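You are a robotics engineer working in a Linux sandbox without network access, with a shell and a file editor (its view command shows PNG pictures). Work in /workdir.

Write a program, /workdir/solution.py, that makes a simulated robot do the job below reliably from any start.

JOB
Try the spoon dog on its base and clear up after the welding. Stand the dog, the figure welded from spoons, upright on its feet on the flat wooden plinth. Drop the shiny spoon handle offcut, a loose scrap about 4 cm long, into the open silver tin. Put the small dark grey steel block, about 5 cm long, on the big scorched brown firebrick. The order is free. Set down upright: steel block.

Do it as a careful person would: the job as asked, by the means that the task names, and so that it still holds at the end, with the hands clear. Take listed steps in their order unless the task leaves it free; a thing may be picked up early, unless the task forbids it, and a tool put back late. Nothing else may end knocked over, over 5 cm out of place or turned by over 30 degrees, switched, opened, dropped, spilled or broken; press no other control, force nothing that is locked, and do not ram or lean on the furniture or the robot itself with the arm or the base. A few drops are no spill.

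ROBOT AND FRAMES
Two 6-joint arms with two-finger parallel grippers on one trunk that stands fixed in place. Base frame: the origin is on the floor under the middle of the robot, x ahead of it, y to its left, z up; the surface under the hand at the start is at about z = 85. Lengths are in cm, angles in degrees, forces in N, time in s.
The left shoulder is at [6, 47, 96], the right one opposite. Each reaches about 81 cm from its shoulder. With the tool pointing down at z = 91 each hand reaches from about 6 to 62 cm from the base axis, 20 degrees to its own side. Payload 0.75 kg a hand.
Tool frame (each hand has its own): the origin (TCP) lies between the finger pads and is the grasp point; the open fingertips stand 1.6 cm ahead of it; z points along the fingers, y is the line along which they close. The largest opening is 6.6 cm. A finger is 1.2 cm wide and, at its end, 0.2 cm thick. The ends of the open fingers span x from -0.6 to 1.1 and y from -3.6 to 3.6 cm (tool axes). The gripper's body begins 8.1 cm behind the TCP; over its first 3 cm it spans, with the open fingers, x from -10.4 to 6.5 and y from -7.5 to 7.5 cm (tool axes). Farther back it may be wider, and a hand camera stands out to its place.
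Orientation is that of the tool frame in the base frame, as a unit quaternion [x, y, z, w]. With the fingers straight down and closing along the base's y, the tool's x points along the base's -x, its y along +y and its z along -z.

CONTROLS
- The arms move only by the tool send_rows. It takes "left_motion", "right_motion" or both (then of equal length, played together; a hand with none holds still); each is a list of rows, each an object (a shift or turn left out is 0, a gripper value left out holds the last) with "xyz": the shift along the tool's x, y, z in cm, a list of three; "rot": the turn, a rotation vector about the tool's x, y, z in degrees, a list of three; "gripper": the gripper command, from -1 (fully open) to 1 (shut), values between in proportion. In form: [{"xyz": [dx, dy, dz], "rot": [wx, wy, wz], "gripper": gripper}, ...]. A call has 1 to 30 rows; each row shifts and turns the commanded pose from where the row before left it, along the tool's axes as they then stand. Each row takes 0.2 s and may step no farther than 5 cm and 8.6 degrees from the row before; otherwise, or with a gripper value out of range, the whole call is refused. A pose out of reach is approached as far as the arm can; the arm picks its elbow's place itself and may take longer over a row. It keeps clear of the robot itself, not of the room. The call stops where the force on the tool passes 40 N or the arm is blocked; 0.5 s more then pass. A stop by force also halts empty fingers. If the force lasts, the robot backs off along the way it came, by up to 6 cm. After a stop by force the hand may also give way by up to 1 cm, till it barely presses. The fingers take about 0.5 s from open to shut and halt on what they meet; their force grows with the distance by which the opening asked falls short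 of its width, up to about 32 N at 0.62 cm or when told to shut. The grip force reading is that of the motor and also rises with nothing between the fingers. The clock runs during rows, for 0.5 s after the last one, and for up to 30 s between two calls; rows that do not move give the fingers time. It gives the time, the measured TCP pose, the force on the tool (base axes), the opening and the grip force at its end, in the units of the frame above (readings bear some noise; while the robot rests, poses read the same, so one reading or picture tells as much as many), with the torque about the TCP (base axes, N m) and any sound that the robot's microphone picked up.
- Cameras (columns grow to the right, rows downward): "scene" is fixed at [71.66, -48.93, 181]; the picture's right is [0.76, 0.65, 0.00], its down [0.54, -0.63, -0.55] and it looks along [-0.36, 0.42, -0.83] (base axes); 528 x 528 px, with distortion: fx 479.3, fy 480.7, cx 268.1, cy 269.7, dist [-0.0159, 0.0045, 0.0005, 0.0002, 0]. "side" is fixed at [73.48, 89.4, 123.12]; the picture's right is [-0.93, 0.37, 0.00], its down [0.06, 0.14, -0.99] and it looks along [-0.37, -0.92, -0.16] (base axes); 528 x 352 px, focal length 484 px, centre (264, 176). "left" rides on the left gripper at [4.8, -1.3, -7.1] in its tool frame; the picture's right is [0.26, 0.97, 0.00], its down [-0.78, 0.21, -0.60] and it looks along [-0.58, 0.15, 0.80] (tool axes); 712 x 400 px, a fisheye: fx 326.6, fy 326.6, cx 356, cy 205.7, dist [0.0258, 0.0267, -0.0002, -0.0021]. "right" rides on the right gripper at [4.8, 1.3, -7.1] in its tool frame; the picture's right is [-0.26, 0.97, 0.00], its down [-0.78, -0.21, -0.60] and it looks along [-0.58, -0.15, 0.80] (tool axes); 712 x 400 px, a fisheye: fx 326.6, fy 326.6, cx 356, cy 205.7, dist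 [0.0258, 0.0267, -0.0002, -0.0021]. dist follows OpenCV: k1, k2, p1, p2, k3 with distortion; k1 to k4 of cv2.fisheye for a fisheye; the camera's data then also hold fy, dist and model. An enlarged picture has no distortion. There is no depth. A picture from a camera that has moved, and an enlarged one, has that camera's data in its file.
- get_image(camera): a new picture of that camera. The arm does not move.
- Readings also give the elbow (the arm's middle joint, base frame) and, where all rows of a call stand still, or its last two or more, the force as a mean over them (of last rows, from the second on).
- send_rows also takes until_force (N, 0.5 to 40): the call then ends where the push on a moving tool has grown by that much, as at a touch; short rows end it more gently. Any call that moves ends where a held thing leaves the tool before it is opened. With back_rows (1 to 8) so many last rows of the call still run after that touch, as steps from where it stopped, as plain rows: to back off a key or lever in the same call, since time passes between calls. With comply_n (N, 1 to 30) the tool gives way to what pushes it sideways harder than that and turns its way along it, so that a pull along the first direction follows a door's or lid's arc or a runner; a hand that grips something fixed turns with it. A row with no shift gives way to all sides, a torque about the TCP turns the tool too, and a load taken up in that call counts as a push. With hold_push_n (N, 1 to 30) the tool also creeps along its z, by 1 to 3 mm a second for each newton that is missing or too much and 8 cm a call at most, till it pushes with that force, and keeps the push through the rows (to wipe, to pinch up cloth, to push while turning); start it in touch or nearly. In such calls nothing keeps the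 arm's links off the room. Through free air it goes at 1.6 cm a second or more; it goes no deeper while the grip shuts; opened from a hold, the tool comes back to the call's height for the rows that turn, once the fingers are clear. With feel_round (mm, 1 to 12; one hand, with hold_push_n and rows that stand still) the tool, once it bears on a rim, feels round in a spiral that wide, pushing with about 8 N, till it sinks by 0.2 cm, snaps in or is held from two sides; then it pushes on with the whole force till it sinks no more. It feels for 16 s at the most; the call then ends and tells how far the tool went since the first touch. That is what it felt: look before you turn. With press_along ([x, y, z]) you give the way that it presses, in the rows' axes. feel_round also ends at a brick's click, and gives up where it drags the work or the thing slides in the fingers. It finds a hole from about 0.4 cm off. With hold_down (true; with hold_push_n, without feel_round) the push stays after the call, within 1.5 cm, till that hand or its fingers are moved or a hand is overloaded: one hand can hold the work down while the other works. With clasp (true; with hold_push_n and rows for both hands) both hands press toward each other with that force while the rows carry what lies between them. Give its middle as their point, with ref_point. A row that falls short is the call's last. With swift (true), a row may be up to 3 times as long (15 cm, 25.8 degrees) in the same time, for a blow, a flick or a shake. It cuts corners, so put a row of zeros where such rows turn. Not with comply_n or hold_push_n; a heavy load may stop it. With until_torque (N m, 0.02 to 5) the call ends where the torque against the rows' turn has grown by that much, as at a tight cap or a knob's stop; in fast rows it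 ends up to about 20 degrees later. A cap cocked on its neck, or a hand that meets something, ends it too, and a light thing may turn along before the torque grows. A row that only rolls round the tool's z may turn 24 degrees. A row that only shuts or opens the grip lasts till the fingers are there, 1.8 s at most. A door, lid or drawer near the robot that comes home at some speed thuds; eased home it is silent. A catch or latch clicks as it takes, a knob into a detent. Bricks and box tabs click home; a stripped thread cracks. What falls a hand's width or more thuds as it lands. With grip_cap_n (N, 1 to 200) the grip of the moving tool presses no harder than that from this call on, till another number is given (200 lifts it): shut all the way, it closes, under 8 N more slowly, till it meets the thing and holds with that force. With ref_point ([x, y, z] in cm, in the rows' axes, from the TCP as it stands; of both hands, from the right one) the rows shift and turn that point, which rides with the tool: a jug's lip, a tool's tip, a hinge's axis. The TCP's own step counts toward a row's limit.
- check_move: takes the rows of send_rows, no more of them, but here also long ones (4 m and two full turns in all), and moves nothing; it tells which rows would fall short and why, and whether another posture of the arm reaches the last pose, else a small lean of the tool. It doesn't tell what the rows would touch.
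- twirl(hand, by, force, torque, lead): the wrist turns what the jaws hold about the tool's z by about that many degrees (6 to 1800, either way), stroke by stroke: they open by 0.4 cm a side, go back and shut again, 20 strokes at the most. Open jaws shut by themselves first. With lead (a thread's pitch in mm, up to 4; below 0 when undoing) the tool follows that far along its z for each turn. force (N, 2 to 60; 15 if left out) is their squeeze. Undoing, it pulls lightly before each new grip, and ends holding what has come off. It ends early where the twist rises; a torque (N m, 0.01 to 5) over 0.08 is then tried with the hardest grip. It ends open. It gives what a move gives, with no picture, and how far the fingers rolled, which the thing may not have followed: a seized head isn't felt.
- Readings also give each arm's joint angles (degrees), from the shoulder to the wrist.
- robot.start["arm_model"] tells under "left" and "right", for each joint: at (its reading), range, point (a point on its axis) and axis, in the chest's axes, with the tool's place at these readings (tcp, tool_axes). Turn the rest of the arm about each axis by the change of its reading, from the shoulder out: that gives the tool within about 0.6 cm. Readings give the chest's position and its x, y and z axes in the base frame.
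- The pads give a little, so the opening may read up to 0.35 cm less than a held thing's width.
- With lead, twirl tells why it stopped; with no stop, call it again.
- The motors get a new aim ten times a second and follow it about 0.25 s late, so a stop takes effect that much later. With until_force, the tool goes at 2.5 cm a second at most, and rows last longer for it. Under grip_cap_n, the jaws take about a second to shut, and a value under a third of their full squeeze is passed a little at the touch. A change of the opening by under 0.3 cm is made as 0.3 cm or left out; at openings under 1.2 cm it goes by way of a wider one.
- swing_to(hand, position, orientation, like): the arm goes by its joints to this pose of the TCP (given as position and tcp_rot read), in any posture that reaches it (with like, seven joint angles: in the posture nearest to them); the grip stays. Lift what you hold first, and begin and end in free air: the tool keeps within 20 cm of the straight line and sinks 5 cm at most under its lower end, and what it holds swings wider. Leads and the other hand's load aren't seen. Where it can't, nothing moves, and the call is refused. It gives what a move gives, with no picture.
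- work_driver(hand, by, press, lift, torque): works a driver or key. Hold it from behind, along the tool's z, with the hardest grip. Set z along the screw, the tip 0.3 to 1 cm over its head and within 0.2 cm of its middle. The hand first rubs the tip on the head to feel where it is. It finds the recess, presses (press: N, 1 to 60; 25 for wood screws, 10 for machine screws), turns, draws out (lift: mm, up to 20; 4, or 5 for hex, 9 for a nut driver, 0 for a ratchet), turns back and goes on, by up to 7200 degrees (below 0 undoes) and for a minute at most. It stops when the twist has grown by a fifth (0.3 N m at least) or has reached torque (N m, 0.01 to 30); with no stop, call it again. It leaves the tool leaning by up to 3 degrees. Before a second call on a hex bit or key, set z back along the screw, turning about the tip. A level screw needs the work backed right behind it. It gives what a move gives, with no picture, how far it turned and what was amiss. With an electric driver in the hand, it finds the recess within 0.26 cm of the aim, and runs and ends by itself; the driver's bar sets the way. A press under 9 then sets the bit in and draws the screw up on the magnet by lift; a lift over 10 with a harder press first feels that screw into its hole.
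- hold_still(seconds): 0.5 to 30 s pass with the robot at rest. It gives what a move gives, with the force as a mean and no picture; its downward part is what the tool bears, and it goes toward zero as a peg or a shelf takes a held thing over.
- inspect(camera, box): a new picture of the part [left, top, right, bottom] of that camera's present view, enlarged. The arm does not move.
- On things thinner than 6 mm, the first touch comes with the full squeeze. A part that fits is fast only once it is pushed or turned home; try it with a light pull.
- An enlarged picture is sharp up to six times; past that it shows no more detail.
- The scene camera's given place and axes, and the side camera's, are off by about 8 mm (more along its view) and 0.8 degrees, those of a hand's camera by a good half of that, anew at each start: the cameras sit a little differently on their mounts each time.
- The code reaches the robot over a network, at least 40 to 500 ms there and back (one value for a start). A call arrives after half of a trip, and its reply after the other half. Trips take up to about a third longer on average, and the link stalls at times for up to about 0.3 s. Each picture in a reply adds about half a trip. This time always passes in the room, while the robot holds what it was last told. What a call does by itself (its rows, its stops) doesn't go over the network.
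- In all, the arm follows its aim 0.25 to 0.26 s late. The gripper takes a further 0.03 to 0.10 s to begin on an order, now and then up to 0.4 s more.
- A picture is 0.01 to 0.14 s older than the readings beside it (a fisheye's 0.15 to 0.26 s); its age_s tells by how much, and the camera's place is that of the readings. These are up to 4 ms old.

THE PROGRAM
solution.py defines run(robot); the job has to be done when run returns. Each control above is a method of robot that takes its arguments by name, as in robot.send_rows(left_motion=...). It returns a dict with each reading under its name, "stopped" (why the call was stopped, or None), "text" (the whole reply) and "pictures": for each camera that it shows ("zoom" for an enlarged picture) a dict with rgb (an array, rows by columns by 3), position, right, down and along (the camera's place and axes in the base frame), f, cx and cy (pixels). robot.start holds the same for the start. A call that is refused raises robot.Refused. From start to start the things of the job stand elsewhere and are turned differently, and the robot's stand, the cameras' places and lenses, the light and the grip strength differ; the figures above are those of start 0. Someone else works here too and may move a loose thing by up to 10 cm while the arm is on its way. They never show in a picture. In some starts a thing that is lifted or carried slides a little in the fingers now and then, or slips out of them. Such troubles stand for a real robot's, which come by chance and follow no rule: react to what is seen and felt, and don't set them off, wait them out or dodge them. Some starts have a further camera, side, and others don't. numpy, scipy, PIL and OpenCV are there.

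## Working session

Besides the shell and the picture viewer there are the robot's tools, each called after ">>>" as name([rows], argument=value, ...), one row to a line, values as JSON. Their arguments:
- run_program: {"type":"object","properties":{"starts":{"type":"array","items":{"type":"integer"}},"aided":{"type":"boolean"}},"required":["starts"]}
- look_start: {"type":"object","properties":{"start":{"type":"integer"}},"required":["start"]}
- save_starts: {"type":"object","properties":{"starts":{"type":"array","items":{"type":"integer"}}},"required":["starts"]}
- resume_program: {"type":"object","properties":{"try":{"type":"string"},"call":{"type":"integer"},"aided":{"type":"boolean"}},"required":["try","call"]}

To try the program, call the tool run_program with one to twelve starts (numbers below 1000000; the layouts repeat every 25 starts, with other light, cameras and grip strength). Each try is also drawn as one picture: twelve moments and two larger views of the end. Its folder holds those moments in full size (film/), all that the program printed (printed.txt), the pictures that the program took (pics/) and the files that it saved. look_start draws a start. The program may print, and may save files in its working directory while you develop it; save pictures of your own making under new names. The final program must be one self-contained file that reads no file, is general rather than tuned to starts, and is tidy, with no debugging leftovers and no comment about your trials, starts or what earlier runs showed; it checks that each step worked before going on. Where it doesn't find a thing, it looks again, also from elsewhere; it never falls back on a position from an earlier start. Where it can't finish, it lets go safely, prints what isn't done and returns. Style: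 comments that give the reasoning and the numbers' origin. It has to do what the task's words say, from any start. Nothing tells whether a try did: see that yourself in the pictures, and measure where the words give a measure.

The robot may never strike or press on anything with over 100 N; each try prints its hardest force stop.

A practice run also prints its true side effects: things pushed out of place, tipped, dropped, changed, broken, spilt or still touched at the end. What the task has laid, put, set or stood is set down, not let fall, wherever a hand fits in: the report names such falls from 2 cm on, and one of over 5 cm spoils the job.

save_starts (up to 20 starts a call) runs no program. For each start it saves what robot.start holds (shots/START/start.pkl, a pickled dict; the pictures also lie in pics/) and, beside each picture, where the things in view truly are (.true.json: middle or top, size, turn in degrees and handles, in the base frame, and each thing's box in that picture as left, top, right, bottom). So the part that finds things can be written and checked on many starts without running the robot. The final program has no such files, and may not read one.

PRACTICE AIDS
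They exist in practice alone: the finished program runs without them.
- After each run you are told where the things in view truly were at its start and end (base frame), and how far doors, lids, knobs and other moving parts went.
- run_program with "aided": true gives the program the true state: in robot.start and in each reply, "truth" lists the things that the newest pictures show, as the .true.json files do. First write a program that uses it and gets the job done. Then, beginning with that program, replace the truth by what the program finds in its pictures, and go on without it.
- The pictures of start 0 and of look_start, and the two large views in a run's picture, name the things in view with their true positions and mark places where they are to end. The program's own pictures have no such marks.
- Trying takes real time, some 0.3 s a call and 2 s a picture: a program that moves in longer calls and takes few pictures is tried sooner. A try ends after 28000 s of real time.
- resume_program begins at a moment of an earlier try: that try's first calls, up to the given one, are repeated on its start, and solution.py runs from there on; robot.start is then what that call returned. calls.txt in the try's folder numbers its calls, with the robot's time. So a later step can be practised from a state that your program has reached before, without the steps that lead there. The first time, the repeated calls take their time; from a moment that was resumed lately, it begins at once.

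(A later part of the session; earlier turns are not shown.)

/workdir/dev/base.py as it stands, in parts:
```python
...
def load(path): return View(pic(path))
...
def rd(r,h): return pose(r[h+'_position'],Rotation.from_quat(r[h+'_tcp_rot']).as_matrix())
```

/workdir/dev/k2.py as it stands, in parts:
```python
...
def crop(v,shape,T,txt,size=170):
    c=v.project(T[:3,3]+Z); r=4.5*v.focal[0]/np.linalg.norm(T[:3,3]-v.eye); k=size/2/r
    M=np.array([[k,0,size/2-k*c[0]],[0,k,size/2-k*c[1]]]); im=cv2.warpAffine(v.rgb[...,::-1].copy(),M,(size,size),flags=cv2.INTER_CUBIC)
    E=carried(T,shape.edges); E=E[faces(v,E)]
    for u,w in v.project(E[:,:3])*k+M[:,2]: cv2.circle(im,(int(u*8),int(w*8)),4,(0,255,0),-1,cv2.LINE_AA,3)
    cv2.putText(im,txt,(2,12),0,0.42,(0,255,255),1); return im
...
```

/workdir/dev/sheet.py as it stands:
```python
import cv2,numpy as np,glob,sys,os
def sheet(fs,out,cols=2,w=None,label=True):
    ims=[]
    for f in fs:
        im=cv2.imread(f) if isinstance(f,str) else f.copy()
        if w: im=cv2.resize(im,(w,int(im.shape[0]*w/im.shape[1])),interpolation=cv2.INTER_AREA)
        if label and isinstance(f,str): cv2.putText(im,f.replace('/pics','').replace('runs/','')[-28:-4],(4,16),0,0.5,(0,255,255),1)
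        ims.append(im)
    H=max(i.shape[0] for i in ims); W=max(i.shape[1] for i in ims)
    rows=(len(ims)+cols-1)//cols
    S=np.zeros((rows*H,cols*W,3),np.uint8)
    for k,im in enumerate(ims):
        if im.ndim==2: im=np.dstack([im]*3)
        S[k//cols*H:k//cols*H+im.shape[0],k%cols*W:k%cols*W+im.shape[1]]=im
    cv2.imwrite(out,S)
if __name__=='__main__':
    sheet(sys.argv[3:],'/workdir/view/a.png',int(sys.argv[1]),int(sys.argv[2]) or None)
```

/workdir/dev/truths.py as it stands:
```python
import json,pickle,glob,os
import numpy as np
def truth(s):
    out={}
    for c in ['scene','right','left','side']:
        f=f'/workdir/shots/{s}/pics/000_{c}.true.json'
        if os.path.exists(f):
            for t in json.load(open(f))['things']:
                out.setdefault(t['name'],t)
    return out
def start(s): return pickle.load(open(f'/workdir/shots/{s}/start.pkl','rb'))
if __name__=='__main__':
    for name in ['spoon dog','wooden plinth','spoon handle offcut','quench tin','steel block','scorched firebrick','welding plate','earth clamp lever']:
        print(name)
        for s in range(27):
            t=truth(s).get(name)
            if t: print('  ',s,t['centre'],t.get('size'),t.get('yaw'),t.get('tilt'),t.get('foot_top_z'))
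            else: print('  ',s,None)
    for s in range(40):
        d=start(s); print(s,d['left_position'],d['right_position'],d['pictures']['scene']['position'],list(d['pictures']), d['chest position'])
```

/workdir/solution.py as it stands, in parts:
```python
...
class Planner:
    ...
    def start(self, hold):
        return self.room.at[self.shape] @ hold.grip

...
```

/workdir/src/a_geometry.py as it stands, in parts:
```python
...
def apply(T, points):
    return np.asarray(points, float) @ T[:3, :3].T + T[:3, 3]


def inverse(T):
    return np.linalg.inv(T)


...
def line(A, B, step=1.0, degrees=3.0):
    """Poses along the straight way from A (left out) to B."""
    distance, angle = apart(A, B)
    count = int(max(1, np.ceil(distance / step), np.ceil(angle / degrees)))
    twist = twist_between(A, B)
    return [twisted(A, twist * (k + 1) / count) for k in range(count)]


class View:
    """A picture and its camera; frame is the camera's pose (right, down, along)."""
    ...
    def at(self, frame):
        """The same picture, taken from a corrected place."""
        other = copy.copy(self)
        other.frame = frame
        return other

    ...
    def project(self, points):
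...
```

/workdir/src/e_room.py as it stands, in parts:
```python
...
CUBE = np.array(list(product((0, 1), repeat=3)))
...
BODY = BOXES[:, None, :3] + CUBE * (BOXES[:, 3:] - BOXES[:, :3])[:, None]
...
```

```bash
cd /workdir && for s in 7 8; do echo == $s; sed 's/  */ /g' runs/020_start$s/out.txt | cut -c1-220 | awk 'NR<=200' | grep -n "" | sed -n '1,200p' | grep -A22 "PLAN spoon dog" | head -40; done
```

```text
== 7
13:[13] PLAN spoon dog left az-0 roll-12 tilt5 cost 2.9 RELAY [40.59 0.74 97.94]
14:[15] travel left True [ 45. 7. 105.] (5, 3) left 0.1 gap 3.6
15:[17] seek spoon dog True 0.63 2nd 0.2 [48.28 7.2 87.01] 29 | true [48.26 7.25 96.2 ] yaw 28 tilt 0
16:[18] move True left [0.06 0.13 0.12] 0.3
17:[20] seek spoon dog True 0.64 2nd 0.24 [48.28 7.2 87.02] 29 | true [48.26 7.25 96.2 ] yaw 28 tilt 0
18:[21] move True left [-0.05 0.02 -0.04] 0.1
19:[23] seek spoon dog True 0.62 2nd 0.25 [48.28 7.2 87.02] 29 | true [48.26 7.25 96.2 ] yaw 28 tilt 0
20:[24] shut gap 0.76 33.1
21:[25] travel left True [41. 1. 99.] (5, 1.2) left 0.2 gap 0.0
22:[25] TROUBLE the spoon dog is not where it should be
23:[28] travel left True [ 24. 47. 114.] (5, 3) left 0.4 gap 3.6
24:[34] seek spoon dog False 0.24 2nd 0.17 [63.29 2.15 85. ] -95 | true [42.73 1.47 90.8 ] yaw 11 tilt 102
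25:[35] travel left True [ 27. 8. 113.] (5, 3) left 0.2 gap 3.6
26:[36] seek spoon dog False 0.13 2nd 0.12 [48.84 -4.62 89.47] -172 | true [42.73 1.47 90.8 ] yaw 11 tilt 102
27:[37] travel left True [ 24. 47. 114.] (5, 3) left 0.4 gap 3.6
28:[38] travel right True [ 30. -8. 113.] (5, 3) left 0.3 gap 6.6
29:[39] seek spoon dog False 0.09 2nd 0.09 [28.11 -1.3 85. ] -51 | true [42.73 1.47 90.8 ] yaw 11 tilt 102
30:[40] travel right True [ 40. -10. 113.] (5, 3) left 0.4 gap 6.6
31:[41] seek spoon dog False 0.14 2nd 0.12 [36.93 13. 87. ] -88 | true [42.73 1.47 90.8 ] yaw 11 tilt 102
32:[42] travel right True [ 30. -8. 113.] (5, 3) left 0.2 gap 6.6
33:[43] seek spoon dog False 0.19 2nd 0.15 [63.38 21.3 85. ] 95 | true [42.73 1.47 90.8 ] yaw 11 tilt 102
34:[44] travel right True [ 24. -47. 114.] (5, 3) left 0.4 gap 6.6
35:[45] travel left True [ 31. 20. 113.] (5, 3) left 0.3 gap 3.6
--
136:[194] PLAN spoon dog right az-0 roll12 tilt10 cost 1.9 last [ 44.62 -12.44 100.39]
137:[196] travel right True [ 40. -1. 106.] (5, 3) left 0.5 gap 3.6
138:[198] seek spoon dog False None 2nd 0 [0. 0. 0.] 0 | true [43.03 -0.23 90.8 ] yaw 15 tilt 102
139:[198] seek steel block False 0.28 2nd 0.16 [30.35 4.58 87. ] 96 | true [30.15 4.62 88.2 ] yaw -83 tilt 0
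140:[198] TROUBLE the spoon dog is not where it should be
141:[201] travel right True [ 24. -47. 114.] (5, 3) left 0.2 gap 3.6
142:[207] seek steel block False 0.3 2nd 0.19 [30.32 4.61 87. ] 97 | true [30.15 4.62 88.2 ] yaw -83 tilt 0
143:[207] seek spoon dog False 0.23 2nd 0.18 [63.34 1.75 85. ] -94 | true [43.03 -0.23 90.8 ] yaw 15 tilt 102
144:[208] travel left True [ 27. 8. 113.] (5, 3) left 0.3 gap 5.0
145:[209] seek spoon dog False 0.13 2nd 0.12 [52.81 -1.07 87. ] 6 | true [43.03 -0.23 90.8 ] yaw 15 tilt 102
146:[210] travel left True [ 24. 47. 114.] (5, 3) left 0.4 gap 5.0
147:[211] travel right True [ 30. -8. 113.] (5, 3) left 0.4 gap 3.6
148:[212] seek spoon dog False 0.13 2nd 0.12 [50.68 1.95 87. ] 33 | true [43.03 -0.23 90.8 ] yaw 15 tilt 102
149:[213] travel right True [ 40. -10. 113.] (5, 3) left 0.3 gap 3.6
150:[214] seek spoon dog False 0.13 2nd 0.13 [36.57 15.26 87. ] 91 | true [43.03 -0.23 90.8 ] yaw 15 tilt 102
151:[215] travel right True [ 30. -8. 113.] (5, 3) left 0.4 gap 3.6
== 8
46:[67] PLAN spoon dog right az-0 roll12 tilt5 cost 0.8 last [ 37.43 -24.43 100.43]
47:[69] travel right True [ 41. -7. 105.] (5, 3) left 0.4 gap 3.59
48:[71] seek spoon dog True 0.68 2nd 0.27 [42.41 -3.96 87.02] 28 | true [42.36 -3.91 96.2 ] yaw 27 tilt 0
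49:[71] seek steel block False 0.42 2nd 0.29 [24.6 2.23 86.99] 6 | true [24.42 2.28 88.2 ] yaw -175 tilt 0
50:[72] move True left [ 0.09 0.07 -0.24] 0.3
51:[74] seek spoon dog True 0.69 2nd 0.23 [42.42 -3.98 87.04] 28 | true [42.36 -3.91 96.2 ] yaw 27 tilt 0
52:[76] move True left [-0.02 -0.06 -0.17] 0.4
53:[78] seek spoon dog True 0.7 2nd 0.27 [42.42 -4.01 87.04] 28 | true [42.36 -3.91 96.2 ] yaw 27 tilt 0
54:[79] shut gap 0.65 32.9
55:[80] travel right True [ 37. -24. 102.] (5, 1.2) left 0.4 gap 0.0
56:[80] TROUBLE the spoon dog is not where it should be
57:[83] travel right True [ 24. -47. 114.] (5, 3) left 0.5 gap 3.59
58:[89] seek spoon dog False 0.19 2nd 0.17 [ 55.15 -20.69 85. ] 97 | true [ 39.76 -23.98 92.5 ] yaw 3 tilt 90
59:[90] travel right True [ 28. -29. 113.] (5, 3) left 0.3 gap 3.59
60:[91] seek spoon dog False 0.14 2nd 0.13 [ 55.37 -21.06 84.99] 94 | true [ 39.76 -23.98 92.5 ] yaw 3 tilt 90
61:[92] travel right True [ 26. -17. 113.] (5, 3) left 0.2 gap 3.59
62:[93] seek spoon dog False 0.13 2nd 0.12 [ 45.2 -14.34 87. ] 4 | true [ 39.76 -23.98 92.5 ] yaw 3 tilt 90
63:[94] travel right True [ 38. -17. 113.] (5, 3) left 0.1 gap 3.59
64:[95] seek spoon dog False 0.13 2nd 0.12 [ 40.54 -26.24 89.47] -6 | true [ 39.76 -23.98 92.5 ] yaw 3 tilt 90
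65:[96] travel right True [ 26. -17. 113.] (5, 3) left 0.1 gap 3.59
66:[97] seek spoon dog False 0.18 2nd 0.17 [54.39 24.05 85. ] -85 | true [ 39.76 -23.98 92.5 ] yaw 3 tilt 90
67:[98] travel right True [ 24. -47. 114.] (5, 3) left 0.2 gap 3.59
68:[99] travel left True [ 26. 9. 113.] (5, 3) left 0.5 gap 2.27
--
113:[157] PLAN spoon dog right az-0 roll0 tilt-0 cost 0.0 last [ 37.28 -24.19 100.39]
114:[159] travel right True [ 37. -24. 109.] (5, 3) left 0.3 gap 3.59
115:[161] seek spoon dog False None 2nd 0 [0. 0. 0.] 0 | true [ 39.76 -23.98 92.5 ] yaw 3 tilt 90
116:[161] TROUBLE the spoon dog is not where it should be
117:[164] travel right True [ 24. -47. 114.] (5, 3) left 0.1 gap 3.59
118:[170] seek spoon dog False 0.19 2nd 0.17 [ 55.15 -20.65 85. ] 97 | true [ 39.76 -23.98 92.5 ] yaw 3 tilt 90
119:[171] travel right True [ 28. -29. 113.] (5, 3) left 0.3 gap 3.59
120:[172] seek spoon dog False 0.13 2nd 0.13 [ 55.4 -20.97 85. ] 94 | true [ 39.76 -23.98 92.5 ] yaw 3 tilt 90
121:[173] travel right True [ 26. -17. 113.] (5, 3) left 0.2 gap 3.59
122:[174] seek spoon dog False 0.12 2nd 0.12 [ 54.9 -23.72 85. ] -97 | true [ 39.76 -23.98 92.5 ] yaw 3 tilt 90
123:[175] travel right True [ 38. -17. 113.] (5, 3) left 0.1 gap 3.59
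124:[176] seek spoon dog False 0.13 2nd 0.12 [ 40.55 -26.27 89.46] -7 | true [ 39.76 -23.98 92.5 ] yaw 3 tilt 90
125:[177] travel right True [ 26. -17. 113.] (5, 3) left 0.4 gap 3.59
126:[178] seek spoon dog False 0.19 2nd 0.19 [50.38 33.28 85. ] 88 | true [ 39.76 -23.98 92.5 ] yaw 3 tilt 90
127:[179] travel right True [ 24. -47. 114.] (5, 3) left 0.6 gap 3.59
128:[180] travel left True [ 26. 9. 113.] (5, 3) left 0.5 gap 5.0
```

```bash
cd /workdir && ls runs/020_start7 runs/020_start7/film | head -40; sed -n 20,30p runs/020_start7/calls.txt | cut -c1-300; cat runs/020_start7/printed.txt | head -20; ls runs/020_start7/pics | head -40
```

```text
runs/020_start7:
calls.txt
film
film.png
out.txt
pics
printed.txt
rec.pkl
solution.py

runs/020_start7/film:
00_0s.png
01_37s.png
02_80s.png
03_106s.png
04_153s.png
05_220s.png
06_299s.png
07_379s.png
08_483s.png
09_604s.png
10_802s.png
11_944s.png
20 46.4 s inspect
21 50.1 s send_rows
22 50.3 s get_image
23 51.1 s inspect
24 53.2 s send_rows
25 55.9 s send_rows
26 57.6 s send_rows
27 60.3 s send_rows
28 66.4 s send_rows
29 66.6 s inspect
30 66.9 s inspect
the spoon dog is not where it should be
the spoon dog is nowhere to be seen
the steel block is not where it should be
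the steel block is not where it should be
the steel block is not where it should be
the steel block is not where it should be
the steel block is not where it should be
the steel block is not where it should be
the spoon dog is not where it should be
the spoon dog is nowhere to be seen
the steel block is not where it should be
the steel block is not where it should be
the steel block is not where it should be
the steel block is not where it should be
the steel block is not where it should be
the steel block is not where it should be
spoon dog to the plinth: NOT done
steel block to the firebrick: NOT done
offcut to the tin: done
000_left.json
000_left.png
000_right.json
000_right.png
000_scene.json
000_scene.png
000_side.json
000_side.png
003_zoom.json
003_zoom.png
004_zoom.json
004_zoom.png
005_zoom.json
005_zoom.png
006_zoom.json
006_zoom.png
007_zoom.json
007_zoom.png
009_zoom.json
009_zoom.png
012_right.json
012_right.png
016_left.json
016_left.png
020_left.json
020_left.png
021_zoom.json
021_zoom.png
024_left.json
024_left.png
025_zoom.json
025_zoom.png
027_left.json
027_left.png
029_zoom.json
029_zoom.png
037_zoom.json
037_zoom.png
038_zoom.json
038_zoom.png
```

```bash
cd /workdir && for s in 1 13 4 9; do echo == $s; sed 's/  */ /g' runs/020_start$s/out.txt | cut -c1-200 | awk '/PLAN spoon dog/{p=1} /PLAN (offcut|steel)/{p=0} p' | grep -E "PLAN|shut|press|fingers|travel.*1\.2|TROUB|STOP" | head -32; done
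```

```text
== 1
[12] PLAN spoon dog left az-0 roll-6 tilt-0 cost 1.6 RELAY [35.11 1.68 97.93]
[23] shut gap 0.8 25.5
[24] travel left True [35. 2. 99.] (5, 1.2) left 0.3 gap 0.8
[26] in fingers 0.57 [37.97 2.39 88.31] pitch -2.8 roll 0.1 chg [ 0.29 -0.25 -0. ] [-0.3 -0.6 -0.8] | true [37.45 2.32 97.6 ] yaw 16 tilt 2
[28] press left [0.06 0.16 0.1 ] behind 0.87 gap 0.8 [15.9, -24.8, 8.8]
[30] in fingers 0.61 [37.4 2.05 86.99] pitch -0.5 roll 0.1 chg [-0.34 0.2 -0.02] [ 1.3 2.1 -0.1] | true [37.25 2.12 96.2 ] yaw 16 tilt 0
[34] in fingers 0.6 [37.32 2.11 86.96] pitch -0.3 roll 0.2 chg [-0.06 0.08 -0.03] [ 0. 0.2 -0.1] | true [37.25 2.12 96.2 ] yaw 16 tilt 0
[38] PLAN spoon dog right az-0 roll12 tilt5 cost 0.9 last [ 39.81 -12.74 100.42]
[51] shut gap 0.84 24.7
[52] travel right True [ 40. -13. 102.] (5, 1.2) left 0.7 gap 0.84
[54] in fingers 0.72 [ 41.84 -11.63 90.37] pitch -0.5 roll 0.8 chg [-0.43 0.21 -0. ] [1. 1.4 0.8] | true [ 41.75 -11.62 99.5 ] yaw 20 tilt 1
[57] press left [ 0.1 -0.1 0.47] behind 0.63 gap 0.61 [5.6, 6.3, 7.8]
[59] in fingers 0.7 [ 41.92 -11.65 89.55] pitch -0.2 roll 0.5 chg [-0.43 0.01 0.42] [0.2 2.6 1.1] | true [ 41.85 -11.62 98.7 ] yaw 19 tilt 0
[63] in fingers 0.68 [ 41.72 -11.82 89.51] pitch 0.1 roll 0.5 chg [-0.24 -0.1 -0.04] [-0. 0.3 0.9] | true [ 41.66 -11.82 98.7 ] yaw 20 tilt 0
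== 13
[42] PLAN spoon dog right az-0 roll0 tilt-0 cost 0.0 last [ 32.84 -37.13 100.43]
[57] shut gap 0.82 29.4
[59] travel right True [ 33. -37. 102.] (5, 1.2) left 0.3 gap 0.82
[61] in fingers 0.73 [ 35.25 -36.01 90.81] pitch -2.3 roll 0.5 chg [-0.07 0.13 -0.08] [ 0.5 -0.1 0.1] | true [ 34.79 -36.14 100. ] yaw 18 tilt 2
[63] press left [-0.05 -0.01 -0.02] behind 0.32 gap 0.82 [6.9, 0.3, 16.0]
[65] in fingers 0.75 [ 35.05 -36.42 89.5 ] pitch 0.0 roll 0.2 chg [-0.53 0.08 -0.14] [ 0.5 2.8 -0.4] | true [ 34.89 -36.34 98.7 ] yaw 18 tilt 0
[69] in fingers 0.73 [ 35.07 -36.46 89.48] pitch -0.3 roll -0.1 chg [ 0. -0.04 -0.02] [-0.3 -0.3 -0.3] | true [ 34.89 -36.34 98.7 ] yaw 18 tilt 0
== 4
[12] PLAN spoon dog left az-0 roll0 tilt-0 cost 1.0 RELAY [32.28 2.63 97.93]
[23] shut gap 0.8 32.0
[24] travel left True [ 32. 3. 100.] (5, 1.2) left 0.3 gap 0.8
[26] in fingers 0.52 [35.06 3.63 88.49] pitch -2.5 roll 4.1 chg [-0.14 0.69 0.07] [ 3.4 0.3 -0.3] | true [34.68 3.02 97.6 ] yaw -0 tilt 5
[27] travel left True [ 32. 3. 100.] (5, 1.2) left 0.4 gap 0.8
[29] in fingers 0.52 [34.67 3.42 88.15] pitch -1.4 roll 5.1 chg [-0.17 0.79 -0.09] [ 5. 0.8 -0.1] | true [34.48 2.72 97.3 ] yaw -1 tilt 6
[30] travel left True [ 32. 3. 100.] (5, 1.2) left 0.1 gap 0.8
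[32] in fingers 0.38 [34.67 3.15 88.12] pitch -1.0 roll 3.1 chg [-0.39 0.59 -0.43] [ 3.1 1.4 -0.4] | true [34.68 2.72 97.7 ] yaw -1 tilt 6
[34] press left [-0.29 -0.02 0.21] behind 0.65 gap 0.8 [7.2, -7.4, 11.6]
[36] in fingers 0.53 [34.88 2.82 87.07] pitch 1.0 roll 1.7 chg [-0.62 0.31 0.16] [ 2.3 4.3 -2.1] | true [35.08 2.62 96.3 ] yaw -2 tilt 3
[40] in fingers 0.59 [34.92 2.96 86.97] pitch -0.3 roll 0.1 chg [ 0.04 0.14 -0.1 ] [-1.6 -1.3 -0.1] | true [34.88 2.92 96.2 ] yaw -2 tilt 0
[44] PLAN spoon dog right az-0 roll6 tilt5 cost 0.7 last [ 34.96 -7.73 100.43]
[63] shut gap 0.81 32.5
[64] travel right True [ 35. -8. 102.] (5, 1.2) left 0.7 gap 0.23
[66] in fingers 0.16 NONE | true [37.06 -6.79 99.6 ] yaw -1 tilt 90
[70] press left [0.04 0.14 1.1 ] behind 0.34 gap 0.23 [-2.1, -4.7, 0.4]
[72] in fingers 0.18 NONE | true [37.16 -7.09 97.7 ] yaw -1 tilt 90
[75] press left [-0.06 0.02 1.48] behind 0.21 gap 0.23 [13.6, 17.9, 1.8]
[77] in fingers 0.19 NONE | true [37.56 -7.09 97.3 ] yaw -1 tilt 90
[80] press left [-0.06 -0.01 1.34] behind 0.48 gap 0.23 [6.1, 5.6, 1.8]
[82] in fingers 0.18 NONE | true [38.06 -7.19 97.5 ] yaw -1 tilt 91
[85] press left [-0.05 -0.04 1.43] behind 0.26 gap 0.23 [3.5, 5.4, 5.6]
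[87] in fingers 0.2 NONE | true [38.56 -7.19 97.4 ] yaw -1 tilt 91
[90] press left [-0.06 -0.02 1.19] behind 0.45 gap 0.23 [0.2, -1.4, 1.6]
[92] in fingers 0.19 NONE | true [39.06 -7.19 97.6 ] yaw -1 tilt 91
[95] press left [-0.02 -0.05 1.46] behind 0.25 gap 0.23 [12.5, 15.6, 3.6]
[97] in fingers 0.18 NONE | true [39.56 -7.19 97.4 ] yaw -1 tilt 91
[97] TROUBLE the spoon dog does not come to rest level
[98] travel right True [32. 3. 99.] (5, 1.2) left 0.7 gap 0.23
[100] in fingers 0.23 [35.23 2.81 89.73] pitch -2.6 roll 3.6 chg [-0.32 -0.14 0.41] [ 2.7 0.3 -0.7] | true [34.88 3.42 98.6 ] yaw -6 tilt 92
[101] travel right True [33. 4. 99.] (5, 1.2) left 0.6 gap 0.23
[103] in fingers 0.22 NONE | true [34.99 4.12 96.8 ] yaw -6 tilt 88
== 9
[14] PLAN spoon dog left az-0 roll0 tilt-0 cost 1.9 RELAY [27.51 3.03 97.93]
[28] shut gap 0.84 25.3
[31] travel left True [28. 3. 99.] (5, 1.2) left 0.2 gap 0.84
[33] in fingers 0.53 [28.22 3.97 87.98] pitch 18.4 roll -1.1 chg [-3.69 -0.13 -0.58] [-1. 20.7 1.2] | true [26.18 1.69 96.7 ] yaw -134 tilt 18
[34] travel left True [28. 3. 99.] (5, 1.2) left 0.7 gap 0.84
[36] in fingers 0.43 [27.46 4.05 87.14] pitch 16.3 roll -4.5 chg [-3.39 -0.77 -0.68] [-4.3 18.5 0.2] | true [25.98 1.69 96.1 ] yaw -135 tilt 17
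[37] travel left True [ 28. 4. 100.] (5, 1.2) left 0.2 gap 0.84
[39] in fingers 0.49 [25.68 1.58 88.47] pitch 0.2 roll -2.1 chg [-0.36 -0.2 0.02] [-1.9 2.4 1.5] | true [25.68 1.39 97.6 ] yaw -134 tilt 2
[39] PLAN spoon dog left az-2 roll8 tilt42 cost 2.3 last [ 36.09 -8.99 100.58]
[41] travel left True [ 36. -9. 102.] (5, 1.2) left 0.8 gap 0.84
[43] in fingers 0.5 [ 38.44 -10.92 91.73] pitch -2.1 roll -0.7 chg [-0.21 0.13 -0.05] [0.2 0.6 0.1] | true [ 38.23 -10.66 100.9 ] yaw -37 tilt 3
[45] press left [-0.26 0.09 -0.06] behind 1.42 gap 0.8 [2.3, -3.4, 9.9]
[47] in fingers 0.47 [ 39.04 -11.05 89.86] pitch -2.7 roll -0.4 chg [-0.43 -0.13 0.18] [-0.4 1.6 -0.5] | true [ 38.73 -10.66 99.1 ] yaw -38 tilt 3
[48] press left [ 0.22 -0.19 -0.27] behind 1.67 gap 0.76 [-9.0, 24.7, 2.3]
[50] in fingers 0.5 [ 39.04 -11.07 89.84] pitch -2.0 roll -0.1 chg [-0.13 0.06 0.04] [0.5 0.5 0.2] | true [ 38.83 -10.86 99.1 ] yaw -38 tilt 2
[51] press left [ 0.16 0.03 -0.31] behind 1.71 gap 0.76 [-8.8, 24.9, 3.6]
[53] in fingers 0.48 [ 39.14 -11.28 89.82] pitch -1.9 roll -0.1 chg [-0.04 0.05 -0.01] [ 0.1 0.1 -0.1] | true [ 38.93 -11.16 99.1 ] yaw -38 tilt 2
[54] press left [ 0.09 0.04 -0.28] behind 1.69 gap 0.76 [-10.7, 24.9, 2.2]
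[56] in fingers 0.48 [ 39.3 -11.55 89.83] pitch -1.9 roll -0.1 chg [ 0. -0.01 0.03] [-0. -0.1 -0.2] | true [ 39.03 -11.36 99. ] yaw -38 tilt 2
[57] press left [-0.01 0.04 -0.31] behind 1.73 gap 0.76 [-10.7, 24.5, 2.8]
[59] in fingers 0.52 [ 39.53 -11.83 89.81] pitch -2.0 roll -0.2 chg [-0.02 -0.03 -0.01] [-0.1 -0. -0.2] | true [ 39.33 -11.66 99. ] yaw -38 tilt 2
[60] press left [ 0.02 0.02 -0.24] behind 1.68 gap 0.76 [-10.1, 25.8, 2.5]
[62] in fingers 0.48 [ 39.72 -12.11 89.79] pitch -1.8 roll -0.3 chg [-0.02 -0.03 0.04] [-0.2 0.2 -0.1] | true [ 39.53 -11.86 99. ] yaw -38 tilt 2
[62] TROUBLE the spoon dog does not come to rest level
[64] travel left True [41. 14. 99.] (5, 1.2) left 1.1 gap 0.76
[66] in fingers 0.45 [43.49 15.35 87.43] pitch -1.8 roll 0.6 chg [ 0.01 0.09 -0. ] [-0.4 -0.1 1. ] | true [43.24 15.15 96.6 ] yaw 29 tilt 2
[67] travel left True [41. 14. 99.] (5, 1.2) left 0.6 gap 0.76
[69] in fingers 0.43 [43.6 15.46 88.03] pitch -2.7 roll 1.1 chg [0.02 0.1 0.01] [0.5 0.1 0.4] | true [43.24 15.15 97.2 ] yaw 28 tilt 3
[71] press left [-0.05 0.07 -0.28] behind 1.07 gap 0.76 [4.5, -13.7, 13.5]
[73] in fingers 0.44 [43.77 15.03 87.48] pitch -3.0 roll -0.3 chg [-0.11 -0.02 0.06] [ 0. 0.3 -0.7] | true [43.24 14.85 96.7 ] yaw 27 tilt 3
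[74] press left [ 0.31 0.28 -0.36] behind 1.16 gap 0.76 [-8.8, 7.5, 5.2]
[76] in fingers 0.46 [43.97 14.91 87.45] pitch -2.7 roll -0.3 chg [ 0.03 0.01 -0.02] [ 0.2 0.1 -0.6] | true [43.54 14.75 96.6 ] yaw 26 tilt 3
```

```bash
cd /workdir && cat > dev/exp9.py <<'EOF'
def run(robot):
    side='left' if robot.start['left_finger_gap']<2 else 'right'
    def show(tag,r):
        p=robot.inspect(camera='scene',box=[100,100,428,428])
        t=[t for t in p.get('truth',[]) if t['name']=='spoon dog']
        print(tag,round(p['t'],1),'gap',r[side+'_finger_gap'],r[side+'_grip_force'],r['stopped'],t and (t[0]['centre'],t[0]['yaw'],t[0]['tilt']))
    def mv(rows): return robot.send_rows(**{side+'_motion':rows})
    show('start',robot.start)
    show('wait',robot.hold_still(seconds=4))
    for k in range(4): show('lift',mv([{'xyz':[0,0,-0.6]}]))
    robot.get_image(camera=side)
    for k in range(6): show('hold',robot.hold_still(seconds=0.5+k*0.5))
    robot.get_image(camera=side)
    for k in range(6): show('side',mv([{'xyz':[0,(-1)**(k//3)*1.5,0]}]*2))
    robot.get_image(camera=side)
EOF
cp dev/exp9.py solution.py
```

```text
(no output)
```

>>> resume_program(try="020_start7", call=24, aided=true)

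```text
start 7: the program crashed; ended at 54 s after 1 calls; force stops 0; side effects: spoon dog is still touched; picture: runs/021_start7/film.png
truly, at the start (base frame, cm): spoon dog middle [48.6, 7.8, 96.2], turned -152.0 degrees; wooden plinth middle [47.0, -11.1, 88.2], turned -179.0 degrees; spoon handle offcut middle [35.4, 29.5, 87.5], turned -112.0 degrees; quench tin middle [69.9, 15.4, 90.7], turned 94.0 degrees; steel block middle [30.5, 5.1, 88.2], turned -173.0 degrees; scorched firebrick middle [46.9, 26.8, 88.5], turned -90.0 degrees; lamp arm middle [56.0, -60.4, 120.1], turned to 0.0 degrees (shut 0.0, open 35.0); earth clamp lever middle [31.3, 40.0, 89.8], turned to -1.0 degrees (shut 0.0, open 22.0); lamp head middle [28.8, -46.7, 149.3], turned to 0.0 degrees (shut 0.0, open 60.0); earth clamp middle [31.3, 39.6, 86.2], turned -90.0 degrees; welding plate middle [43.8, 4.7, 86.0], turned -90.0 degrees; bent spoon leg middle [42.6, 49.5, 91.1], turned -110.0 degrees; lamp button middle [53.6, -61.2, 86.6], slid to -0.0 (shut 0.0, open 0.4); bent spoon leg middle [37.9, 56.7, 91.1], turned -80.0 degrees
truly, at the end (base frame, cm): spoon dog middle [48.7, 7.7, 96.2], turned -153.0 degrees; wooden plinth middle [47.0, -11.1, 88.2], turned -179.0 degrees; spoon handle offcut middle [35.4, 29.5, 87.5], turned -112.0 degrees; quench tin middle [69.9, 15.4, 90.7], turned 94.0 degrees; steel block middle [30.5, 5.1, 88.2], turned -173.0 degrees; scorched firebrick middle [46.9, 26.8, 88.5], turned -90.0 degrees; welding plate middle [43.8, 4.7, 86.0], turned -90.0 degrees; lamp arm middle [56.0, -60.4, 120.1], turned to 0.0 degrees (shut 0.0, open 35.0); lamp head middle [28.8, -46.7, 149.3], turned to 0.0 degrees (shut 0.0, open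 60.0); earth clamp lever middle [31.3, 40.0, 89.8], turned to -1.0 degrees (shut 0.0, open 22.0); earth clamp middle [31.3, 39.6, 86.2], turned -90.0 degrees; broken firebrick middle [64.9, 41.0, 86.5], turned -90.0 degrees; pliers middle [54.8, 46.1, 85.8], turned 90.0 degrees; bent spoon leg middle [42.6, 49.5, 91.1], turned -110.0 degrees; lamp button middle [53.6, -61.2, 86.6], slid to -0.0 (shut 0.0, open 0.4)
truly, parts that move: lamp arm turns from 0 (shut) to 35 (open) degrees: 0 at the start, 0 to 0 on the way, 0 at the end; earth clamp lever turns from 0 (shut) to 22 (open) degrees: -1 at the start, -1 to -1 on the way, -1 at the end; lamp head turns from 0 (shut) to 60 (open) degrees: 0 at the start, 0 to 0 on the way, 0 at the end; lamp button slides from 0 (shut) to 4 (open) mm: -0 at the start, -0 to -0 on the way, -0 at the end
Traceback (most recent call last):
  File "solution.py", line 8, in run
    show('start',robot.start)
    ~~~~^^^^^^^^^^^^^^^^^^^^^
  File "solution.py", line 6, in show
    print(tag,round(p['t'],1),'gap',r[side+'_finger_gap'],r[side+'_grip_force'],r['stopped'],t and (t[0]['centre'],t[0]['yaw'],t[0]['tilt']))
                    ~^^^^^
KeyError: 't'
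```

```bash
cd /workdir && sed -i "s/round(p\['t'\],1)/round(r.get('t',0),1)/; s/r\['stopped'\]/r.get('stopped')/" dev/exp9.py && cp dev/exp9.py solution.py
```

```text
(no output)
```

>>> resume_program(try="020_start7", call=24, aided=true)

```text
start 7: the program ran to its end; ended at 88 s after 38 calls; force stops 0; side effects: spoon dog is still touched; picture: runs/022_start7/film.png
truly, at the start (base frame, cm): spoon dog middle [48.6, 7.8, 96.2], turned -152.0 degrees; wooden plinth middle [47.0, -11.1, 88.2], turned -179.0 degrees; spoon handle offcut middle [35.4, 29.5, 87.5], turned -112.0 degrees; quench tin middle [69.9, 15.4, 90.7], turned 94.0 degrees; steel block middle [30.5, 5.1, 88.2], turned -173.0 degrees; scorched firebrick middle [46.9, 26.8, 88.5], turned -90.0 degrees; lamp arm middle [56.0, -60.4, 120.1], turned to 0.0 degrees (shut 0.0, open 35.0); earth clamp lever middle [31.3, 40.0, 89.8], turned to -1.0 degrees (shut 0.0, open 22.0); lamp head middle [28.8, -46.7, 149.3], turned to 0.0 degrees (shut 0.0, open 60.0); earth clamp middle [31.3, 39.6, 86.2], turned -90.0 degrees; welding plate middle [43.8, 4.7, 86.0], turned -90.0 degrees; bent spoon leg middle [42.6, 49.5, 91.1], turned -110.0 degrees; lamp button middle [53.6, -61.2, 86.6], slid to -0.0 (shut 0.0, open 0.4); bent spoon leg middle [37.9, 56.7, 91.1], turned -80.0 degrees
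truly, at the end (base frame, cm): spoon dog middle [47.9, 9.0, 99.6], turned -157.0 degrees; wooden plinth middle [47.0, -11.1, 88.2], turned -179.0 degrees; spoon handle offcut middle [35.4, 29.5, 87.5], turned -112.0 degrees; quench tin middle [69.9, 15.4, 90.7], turned 94.0 degrees; steel block middle [30.5, 5.1, 88.2], turned -173.0 degrees; scorched firebrick middle [46.9, 26.8, 88.5], turned -90.0 degrees; welding plate middle [43.8, 4.7, 86.0], turned -90.0 degrees; lamp arm middle [56.0, -60.4, 120.1], turned to 0.0 degrees (shut 0.0, open 35.0); lamp head middle [28.8, -46.7, 149.3], turned to 0.0 degrees (shut 0.0, open 60.0); earth clamp lever middle [31.3, 40.0, 89.8], turned to -1.0 degrees (shut 0.0, open 22.0); earth clamp middle [31.3, 39.6, 86.2], turned -90.0 degrees; broken firebrick middle [64.9, 41.0, 86.5], turned -90.0 degrees; pliers middle [54.8, 46.1, 85.8], turned 90.0 degrees; bent spoon leg middle [42.6, 49.5, 91.1], turned -110.0 degrees; lamp button middle [53.6, -61.2, 86.6], slid to -0.0 (shut 0.0, open 0.4)
truly, parts that move: lamp arm turns from 0 (shut) to 35 (open) degrees: 0 at the start, 0 to 0 on the way, 0 at the end; earth clamp lever turns from 0 (shut) to 22 (open) degrees: -1 at the start, -1 to -1 on the way, -1 at the end; lamp head turns from 0 (shut) to 60 (open) degrees: 0 at the start, 0 to 0 on the way, 0 at the end; lamp button slides from 0 (shut) to 4 (open) mm: -0 at the start, -0 to -0 on the way, -0 at the end
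start 53.2 gap 0.76 33.1 None ([48.7, 7.7, 96.2], -153.0, 0)
wait 58.1 gap 0.74 33.4 None ([48.7, 7.7, 96.2], -154.0, 0)
lift 59.3 gap 0.68 32.8 None ([48.5, 8.0, 96.2], -152.0, 0)
lift 60.5 gap 0.68 32.8 None ([48.3, 8.2, 96.4], -152.0, 3)
lift 61.6 gap 0.64 32.8 None ([48.3, 8.3, 96.8], -153.0, 8)
lift 62.7 gap 0.62 33.2 None ([48.1, 8.4, 96.9], -153.0, 11)
hold 64.4 gap 0.62 33.2 None ([48.1, 8.4, 97.0], -153.0, 12)
hold 66.3 gap 0.6 33.0 None ([48.1, 8.4, 97.1], -154.0, 14)
hold 68.8 gap 0.56 32.5 None ([48.1, 8.5, 97.3], -155.0, 22)
hold 71.7 gap 0.0 31.6 None ([48.0, 8.9, 98.6], -157.0, 79)
hold 75.1 gap 0.0 31.6 None ([48.1, 8.9, 98.6], -157.0, 79)
hold 79.1 gap 0.0 31.5 None ([48.1, 8.9, 98.7], -157.0, 79)
side 80.7 gap 0.0 31.4 None ([46.7, 11.4, 97.1], -157.0, 80)
side 82.0 gap 0.0 31.9 None ([45.6, 14.0, 96.8], -157.0, 80)
side 83.4 gap 0.0 31.7 None ([44.3, 16.7, 96.4], -157.0, 79)
side 84.8 gap 0.0 31.5 None ([45.5, 14.4, 98.5], -157.0, 78)
side 86.1 gap 0.0 31.8 None ([46.7, 11.7, 99.0], -157.0, 78)
side 87.4 gap 0.0 31.5 None ([47.9, 9.0, 99.6], -157.0, 78)
```

```bash
cd /workdir && ls runs/022_start7/pics | grep left.png; python3 - <<'EOF'
from PIL import Image
import glob
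fs=['runs/020_start7/pics/027_left.png']+sorted(glob.glob('runs/022_start7/pics/*left.png'))[-3:]
print(fs)
ims=[Image.open(f).crop((200,100,560,400)).resize((720,600),Image.LANCZOS) for f in fs]
W=Image.new('RGB',(1440,1200))
for k,i in enumerate(ims): W.paste(i,((k%2)*720,(k//2)*600))
W.save('view/a.png')
EOF
```

```text
045_left.png
061_left.png
076_left.png
['runs/020_start7/pics/027_left.png', 'runs/022_start7/pics/045_left.png', 'runs/022_start7/pics/061_left.png', 'runs/022_start7/pics/076_left.png']
```

View /workdir/view/a.png

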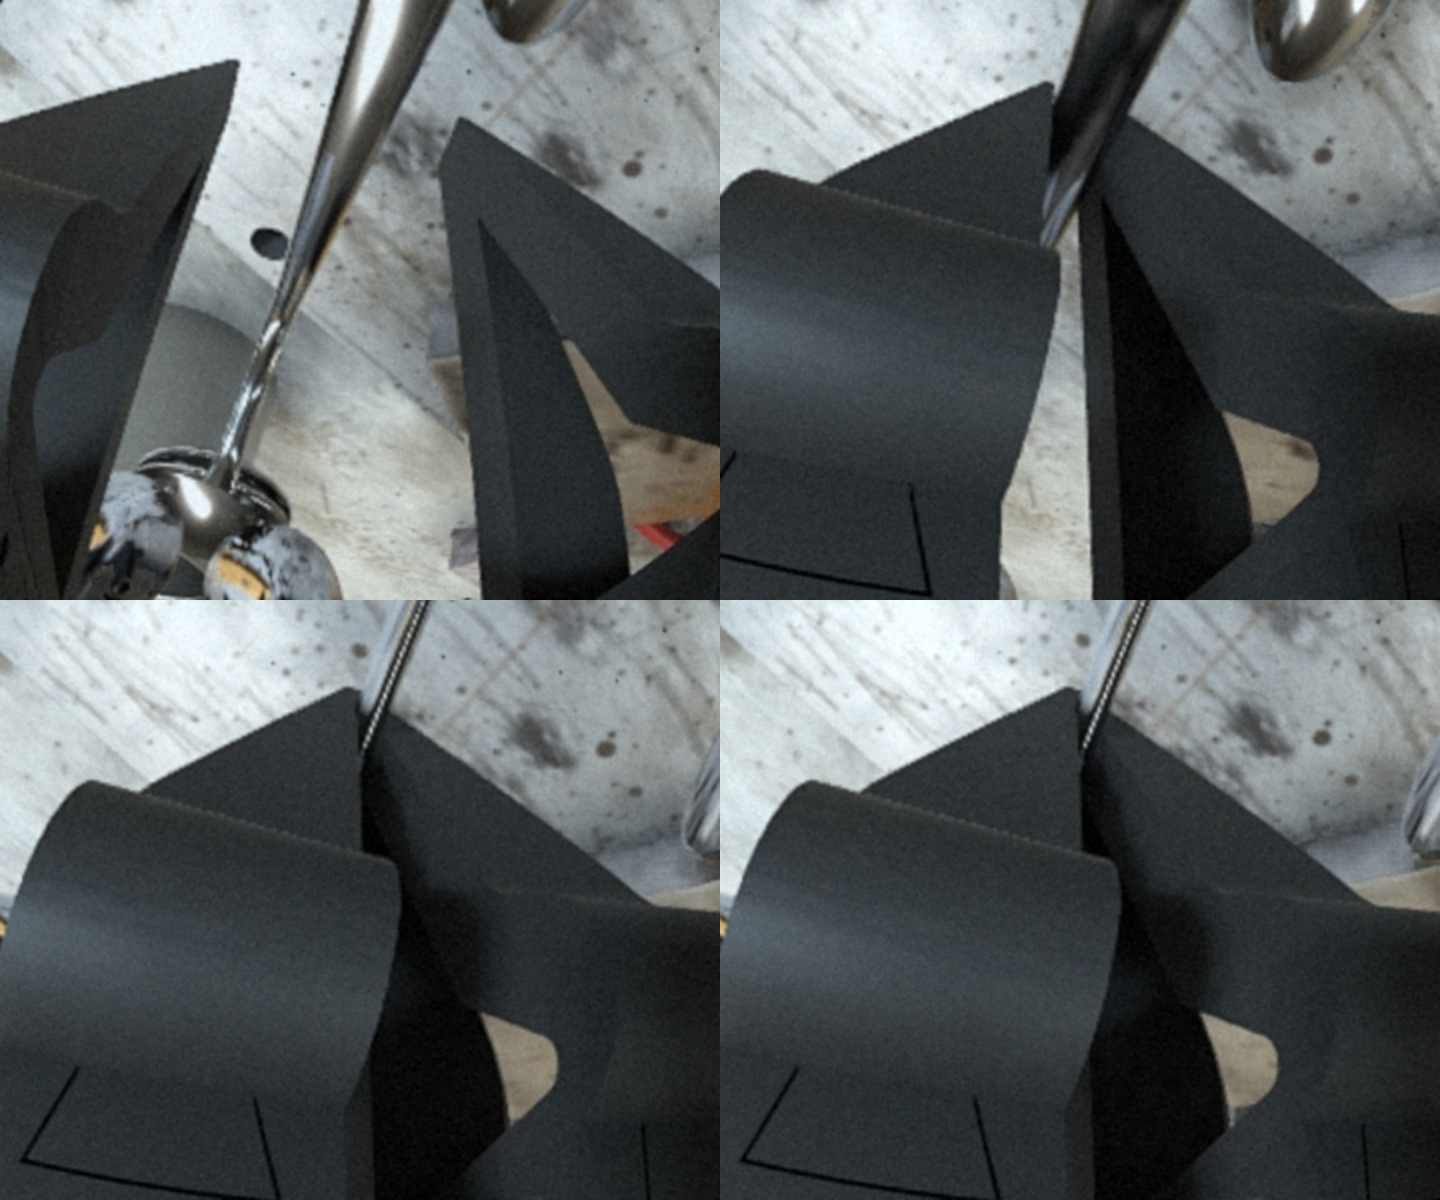

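```bash
cd /workdir && cat dev/base.py dev/p1.py dev/p3.py; ls runs/020_start7/pics | grep zoom.png | head -20
```

```text
import sys,json,pickle,glob,time,os
sys.path.insert(0,'/workdir/dev')
for f in sorted(glob.glob('/workdir/src/*.py')): exec(compile(open(f).read(),f,'exec'))
from sheet import sheet
from truths import truth,start
np.set_printoptions(precision=2,suppress=True,linewidth=170)
def pic(path):
    d=json.load(open(path+'.json')); d['rgb']=cv2.imread(path+'.png')[...,::-1].copy(); return d
def load(path): return View(pic(path))
def draw(v,E,col=(0,255,0),im=None,k=1):
    if im is None: im=cv2.resize(v.rgb[...,::-1],None,fx=k,fy=k,interpolation=cv2.INTER_CUBIC)
    for u,w in (v.project(E[:,:3])+0.5)*k-0.5:
        if abs(u)<5000 and abs(w)<5000: cv2.circle(im,(int(round(u*8)),int(round(w*8))),6,col,-1,cv2.LINE_AA,3)
    return im
def rd(r,h): return pose(r[h+'_position'],Rotation.from_quat(r[h+'_tcp_rot']).as_matrix())
from base import *
class A(Arm):
    def __init__(s,side):
        s.side,s.sign=side,1 if side=='left' else -1; s.shoulder=s.foot=np.array([6.,47*s.sign,96]); s.measured=[]; s.gap=6.6; s.home=s.read=pose((24,47*s.sign,114),DOWN)
class R(Room):
    def __init__(s,n):
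        tr=truth(n); tr=tr if isinstance(tr,dict) else {t['name']:t for t in tr}
        s.arms=[A('left'),A('right')]; d=np.array(tr['spoon dog']['centre'][:2])
        s.bench=Bench(pose(np.r_[d-(4.85,3.05),87]))
        P=lambda n,z,dy:pose(np.r_[tr[n]['centre'][:2],z],turn(Z,tr[n]['yaw']+dy))
        s.at={DOG:P('spoon dog',87,180),PLINTH:P('wooden plinth',87,0),TIN:P('quench tin',85,0),BLOCK:P('steel block',87,90),
              BRICK:pose(np.r_[d+(-1.7,19.05),87]),OFFCUT:pose(np.r_[d+(-13.15,21.75),87],turn(Z,68))}
def describe(h):
    R=h.grip[:3,:3]; return f'az{np.degrees(np.arctan2(-R[0,1],R[1,1])):4.0f} roll{np.degrees(np.arcsin(R[2,1])):4.0f} tilt{np.degrees(np.arctan2(-R[2,0],-R[2,2])):4.0f}'
if __name__=='__main__':
  for n in map(int,sys.argv[1:]):
    room=R(n)
    for shape in [eval(x) for x in os.environ.get("S","OFFCUT,BLOCK,DOG").split(",")]:
        for k in range(3):
            t0=time.time(); pl=Planner(room,shape)
            try: leg=pl.leg()
            except Trouble as e: print(n,e,round(time.time()-t0,1)); break
            O=leg.target@inverse(leg.hold.grip)
            rel=inverse(room.at[BASES[shape]])@O
            print(f'{n:2} {shape.name[-6:]:6} {leg.arm.side:5}',describe(leg.hold),f'cost {pl.debug:.1f}','->' if leg.last else 'RELAY',(rel if leg.last else O)[:3,3].round(1),round(heading(rel if leg.last else O)),leg.arm.posture(leg.target)[3:].round(),f'{time.time()-t0:.1f}s')
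            room.at[shape]=O
            if leg.last: break
        if shape is OFFCUT: room.at.pop(OFFCUT)
from p1 import *
def rt(room,arm,A,B,gap,held=None,grip=None):
    t0=time.time(); w=room.route(arm,A,B,gap,held,grip)
    if w is None: return 'NOWAY'
    ob=room.obstacles(but=held); c=np.array([room.clearance(arm,T,gap,ob) for T in w])
    return f'{room.debug[0]}/{c[:,0].min():.1f} z{max(T[2,3] for T in w):.0f} n{len(w)} {time.time()-t0:.0f}s'
for n in map(int,sys.argv[1:]):
    room=R(n)
    for shape in [eval(x) for x in os.environ.get("S","OFFCUT,BLOCK,DOG").split(",")]:
        for k in range(3):
            t0=time.time(); pl=Planner(room,shape)
            try: leg=pl.leg()
            except Trouble as e: print(n,e,round(time.time()-t0,1)); break
            t0=time.time()-t0; arm,h=leg.arm,leg.hold; S=pl.start(h)
            a=rt(room,arm,arm.home,reachable(arm,backed(S,7)),h.opening)
            b=rt(room,arm,S,shifted(leg.target,(LIFT*Z if pl.places is not None or not leg.last else 0*Z)),1,shape,h.grip)
            room.at[shape]=leg.target@inverse(h.grip)
            if shape is OFFCUT and leg.last: room.at.pop(OFFCUT)
            c=rt(room,arm,reachable(arm,backed(leg.target,7)),arm.home,h.opening)
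            print(f'{n:2} {shape.name[-5:]:5} {arm.side[0]}',describe(h),f'c{pl.debug:.1f}','->' if leg.last else 'RL',f'{t0:.0f}s |',a,'|',b,'|',c,flush=True)
            if leg.last: break
003_zoom.png
004_zoom.png
005_zoom.png
006_zoom.png
007_zoom.png
009_zoom.png
021_zoom.png
025_zoom.png
029_zoom.png
037_zoom.png
038_zoom.png
039_zoom.png
040_zoom.png
041_zoom.png
042_zoom.png
092_zoom.png
096_zoom.png
099_zoom.png
105_zoom.png
107_zoom.png
```

View /workdir/runs/020_start7/pics/029_zoom.png

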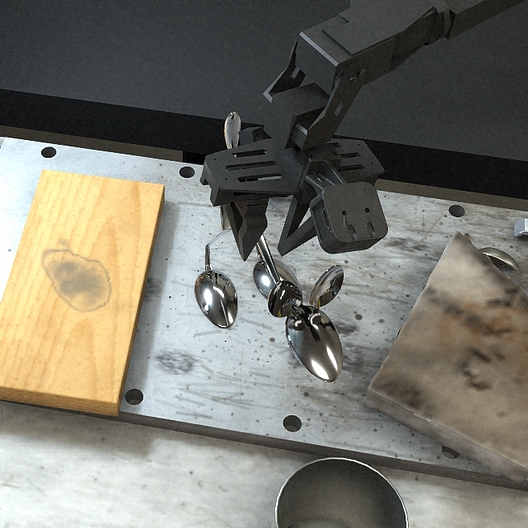

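```bash
cd /workdir/dev && cat > q1.py <<'EOF'
from base import *
rec=pickle.load(open('../runs/020_start7/rec.pkl','rb'))
r=[x for x in rec if x[0]=='seek' and x[1]=='spoon dog' and any(v[0]==23 for v in x[2])][0]
fr={v[1]:v[2] for v in r[2]}
hand=load('../runs/020_start7/pics/027_left'); z=load('../runs/020_start7/pics/029_zoom').at(fr['zoom'])
mount=inverse(rd(start(7),'left'))@View(start(7)['pictures']['left']).frame
tool=fr['hand']@inverse(mount)
im=cv2.resize(z.rgb[...,::-1],None,fx=2,fy=2,interpolation=cv2.INTER_CUBIC); im=np.clip((im/255.)**.6*255,0,255).astype(np.uint8)
for b in BODY:
    uv=(z.project(apply(tool,b))+.5)*2
    for i in range(8):
        for j in range(i):
            if np.abs(CUBE[i]-CUBE[j]).sum()==1: cv2.line(im,tuple(uv[i].astype(int)),tuple(uv[j].astype(int)),(0,255,0),1,cv2.LINE_AA)
cv2.imwrite('../view/a.png',im[:700,300:])
EOF
python3 q1.py
```

```text
(no output)
```

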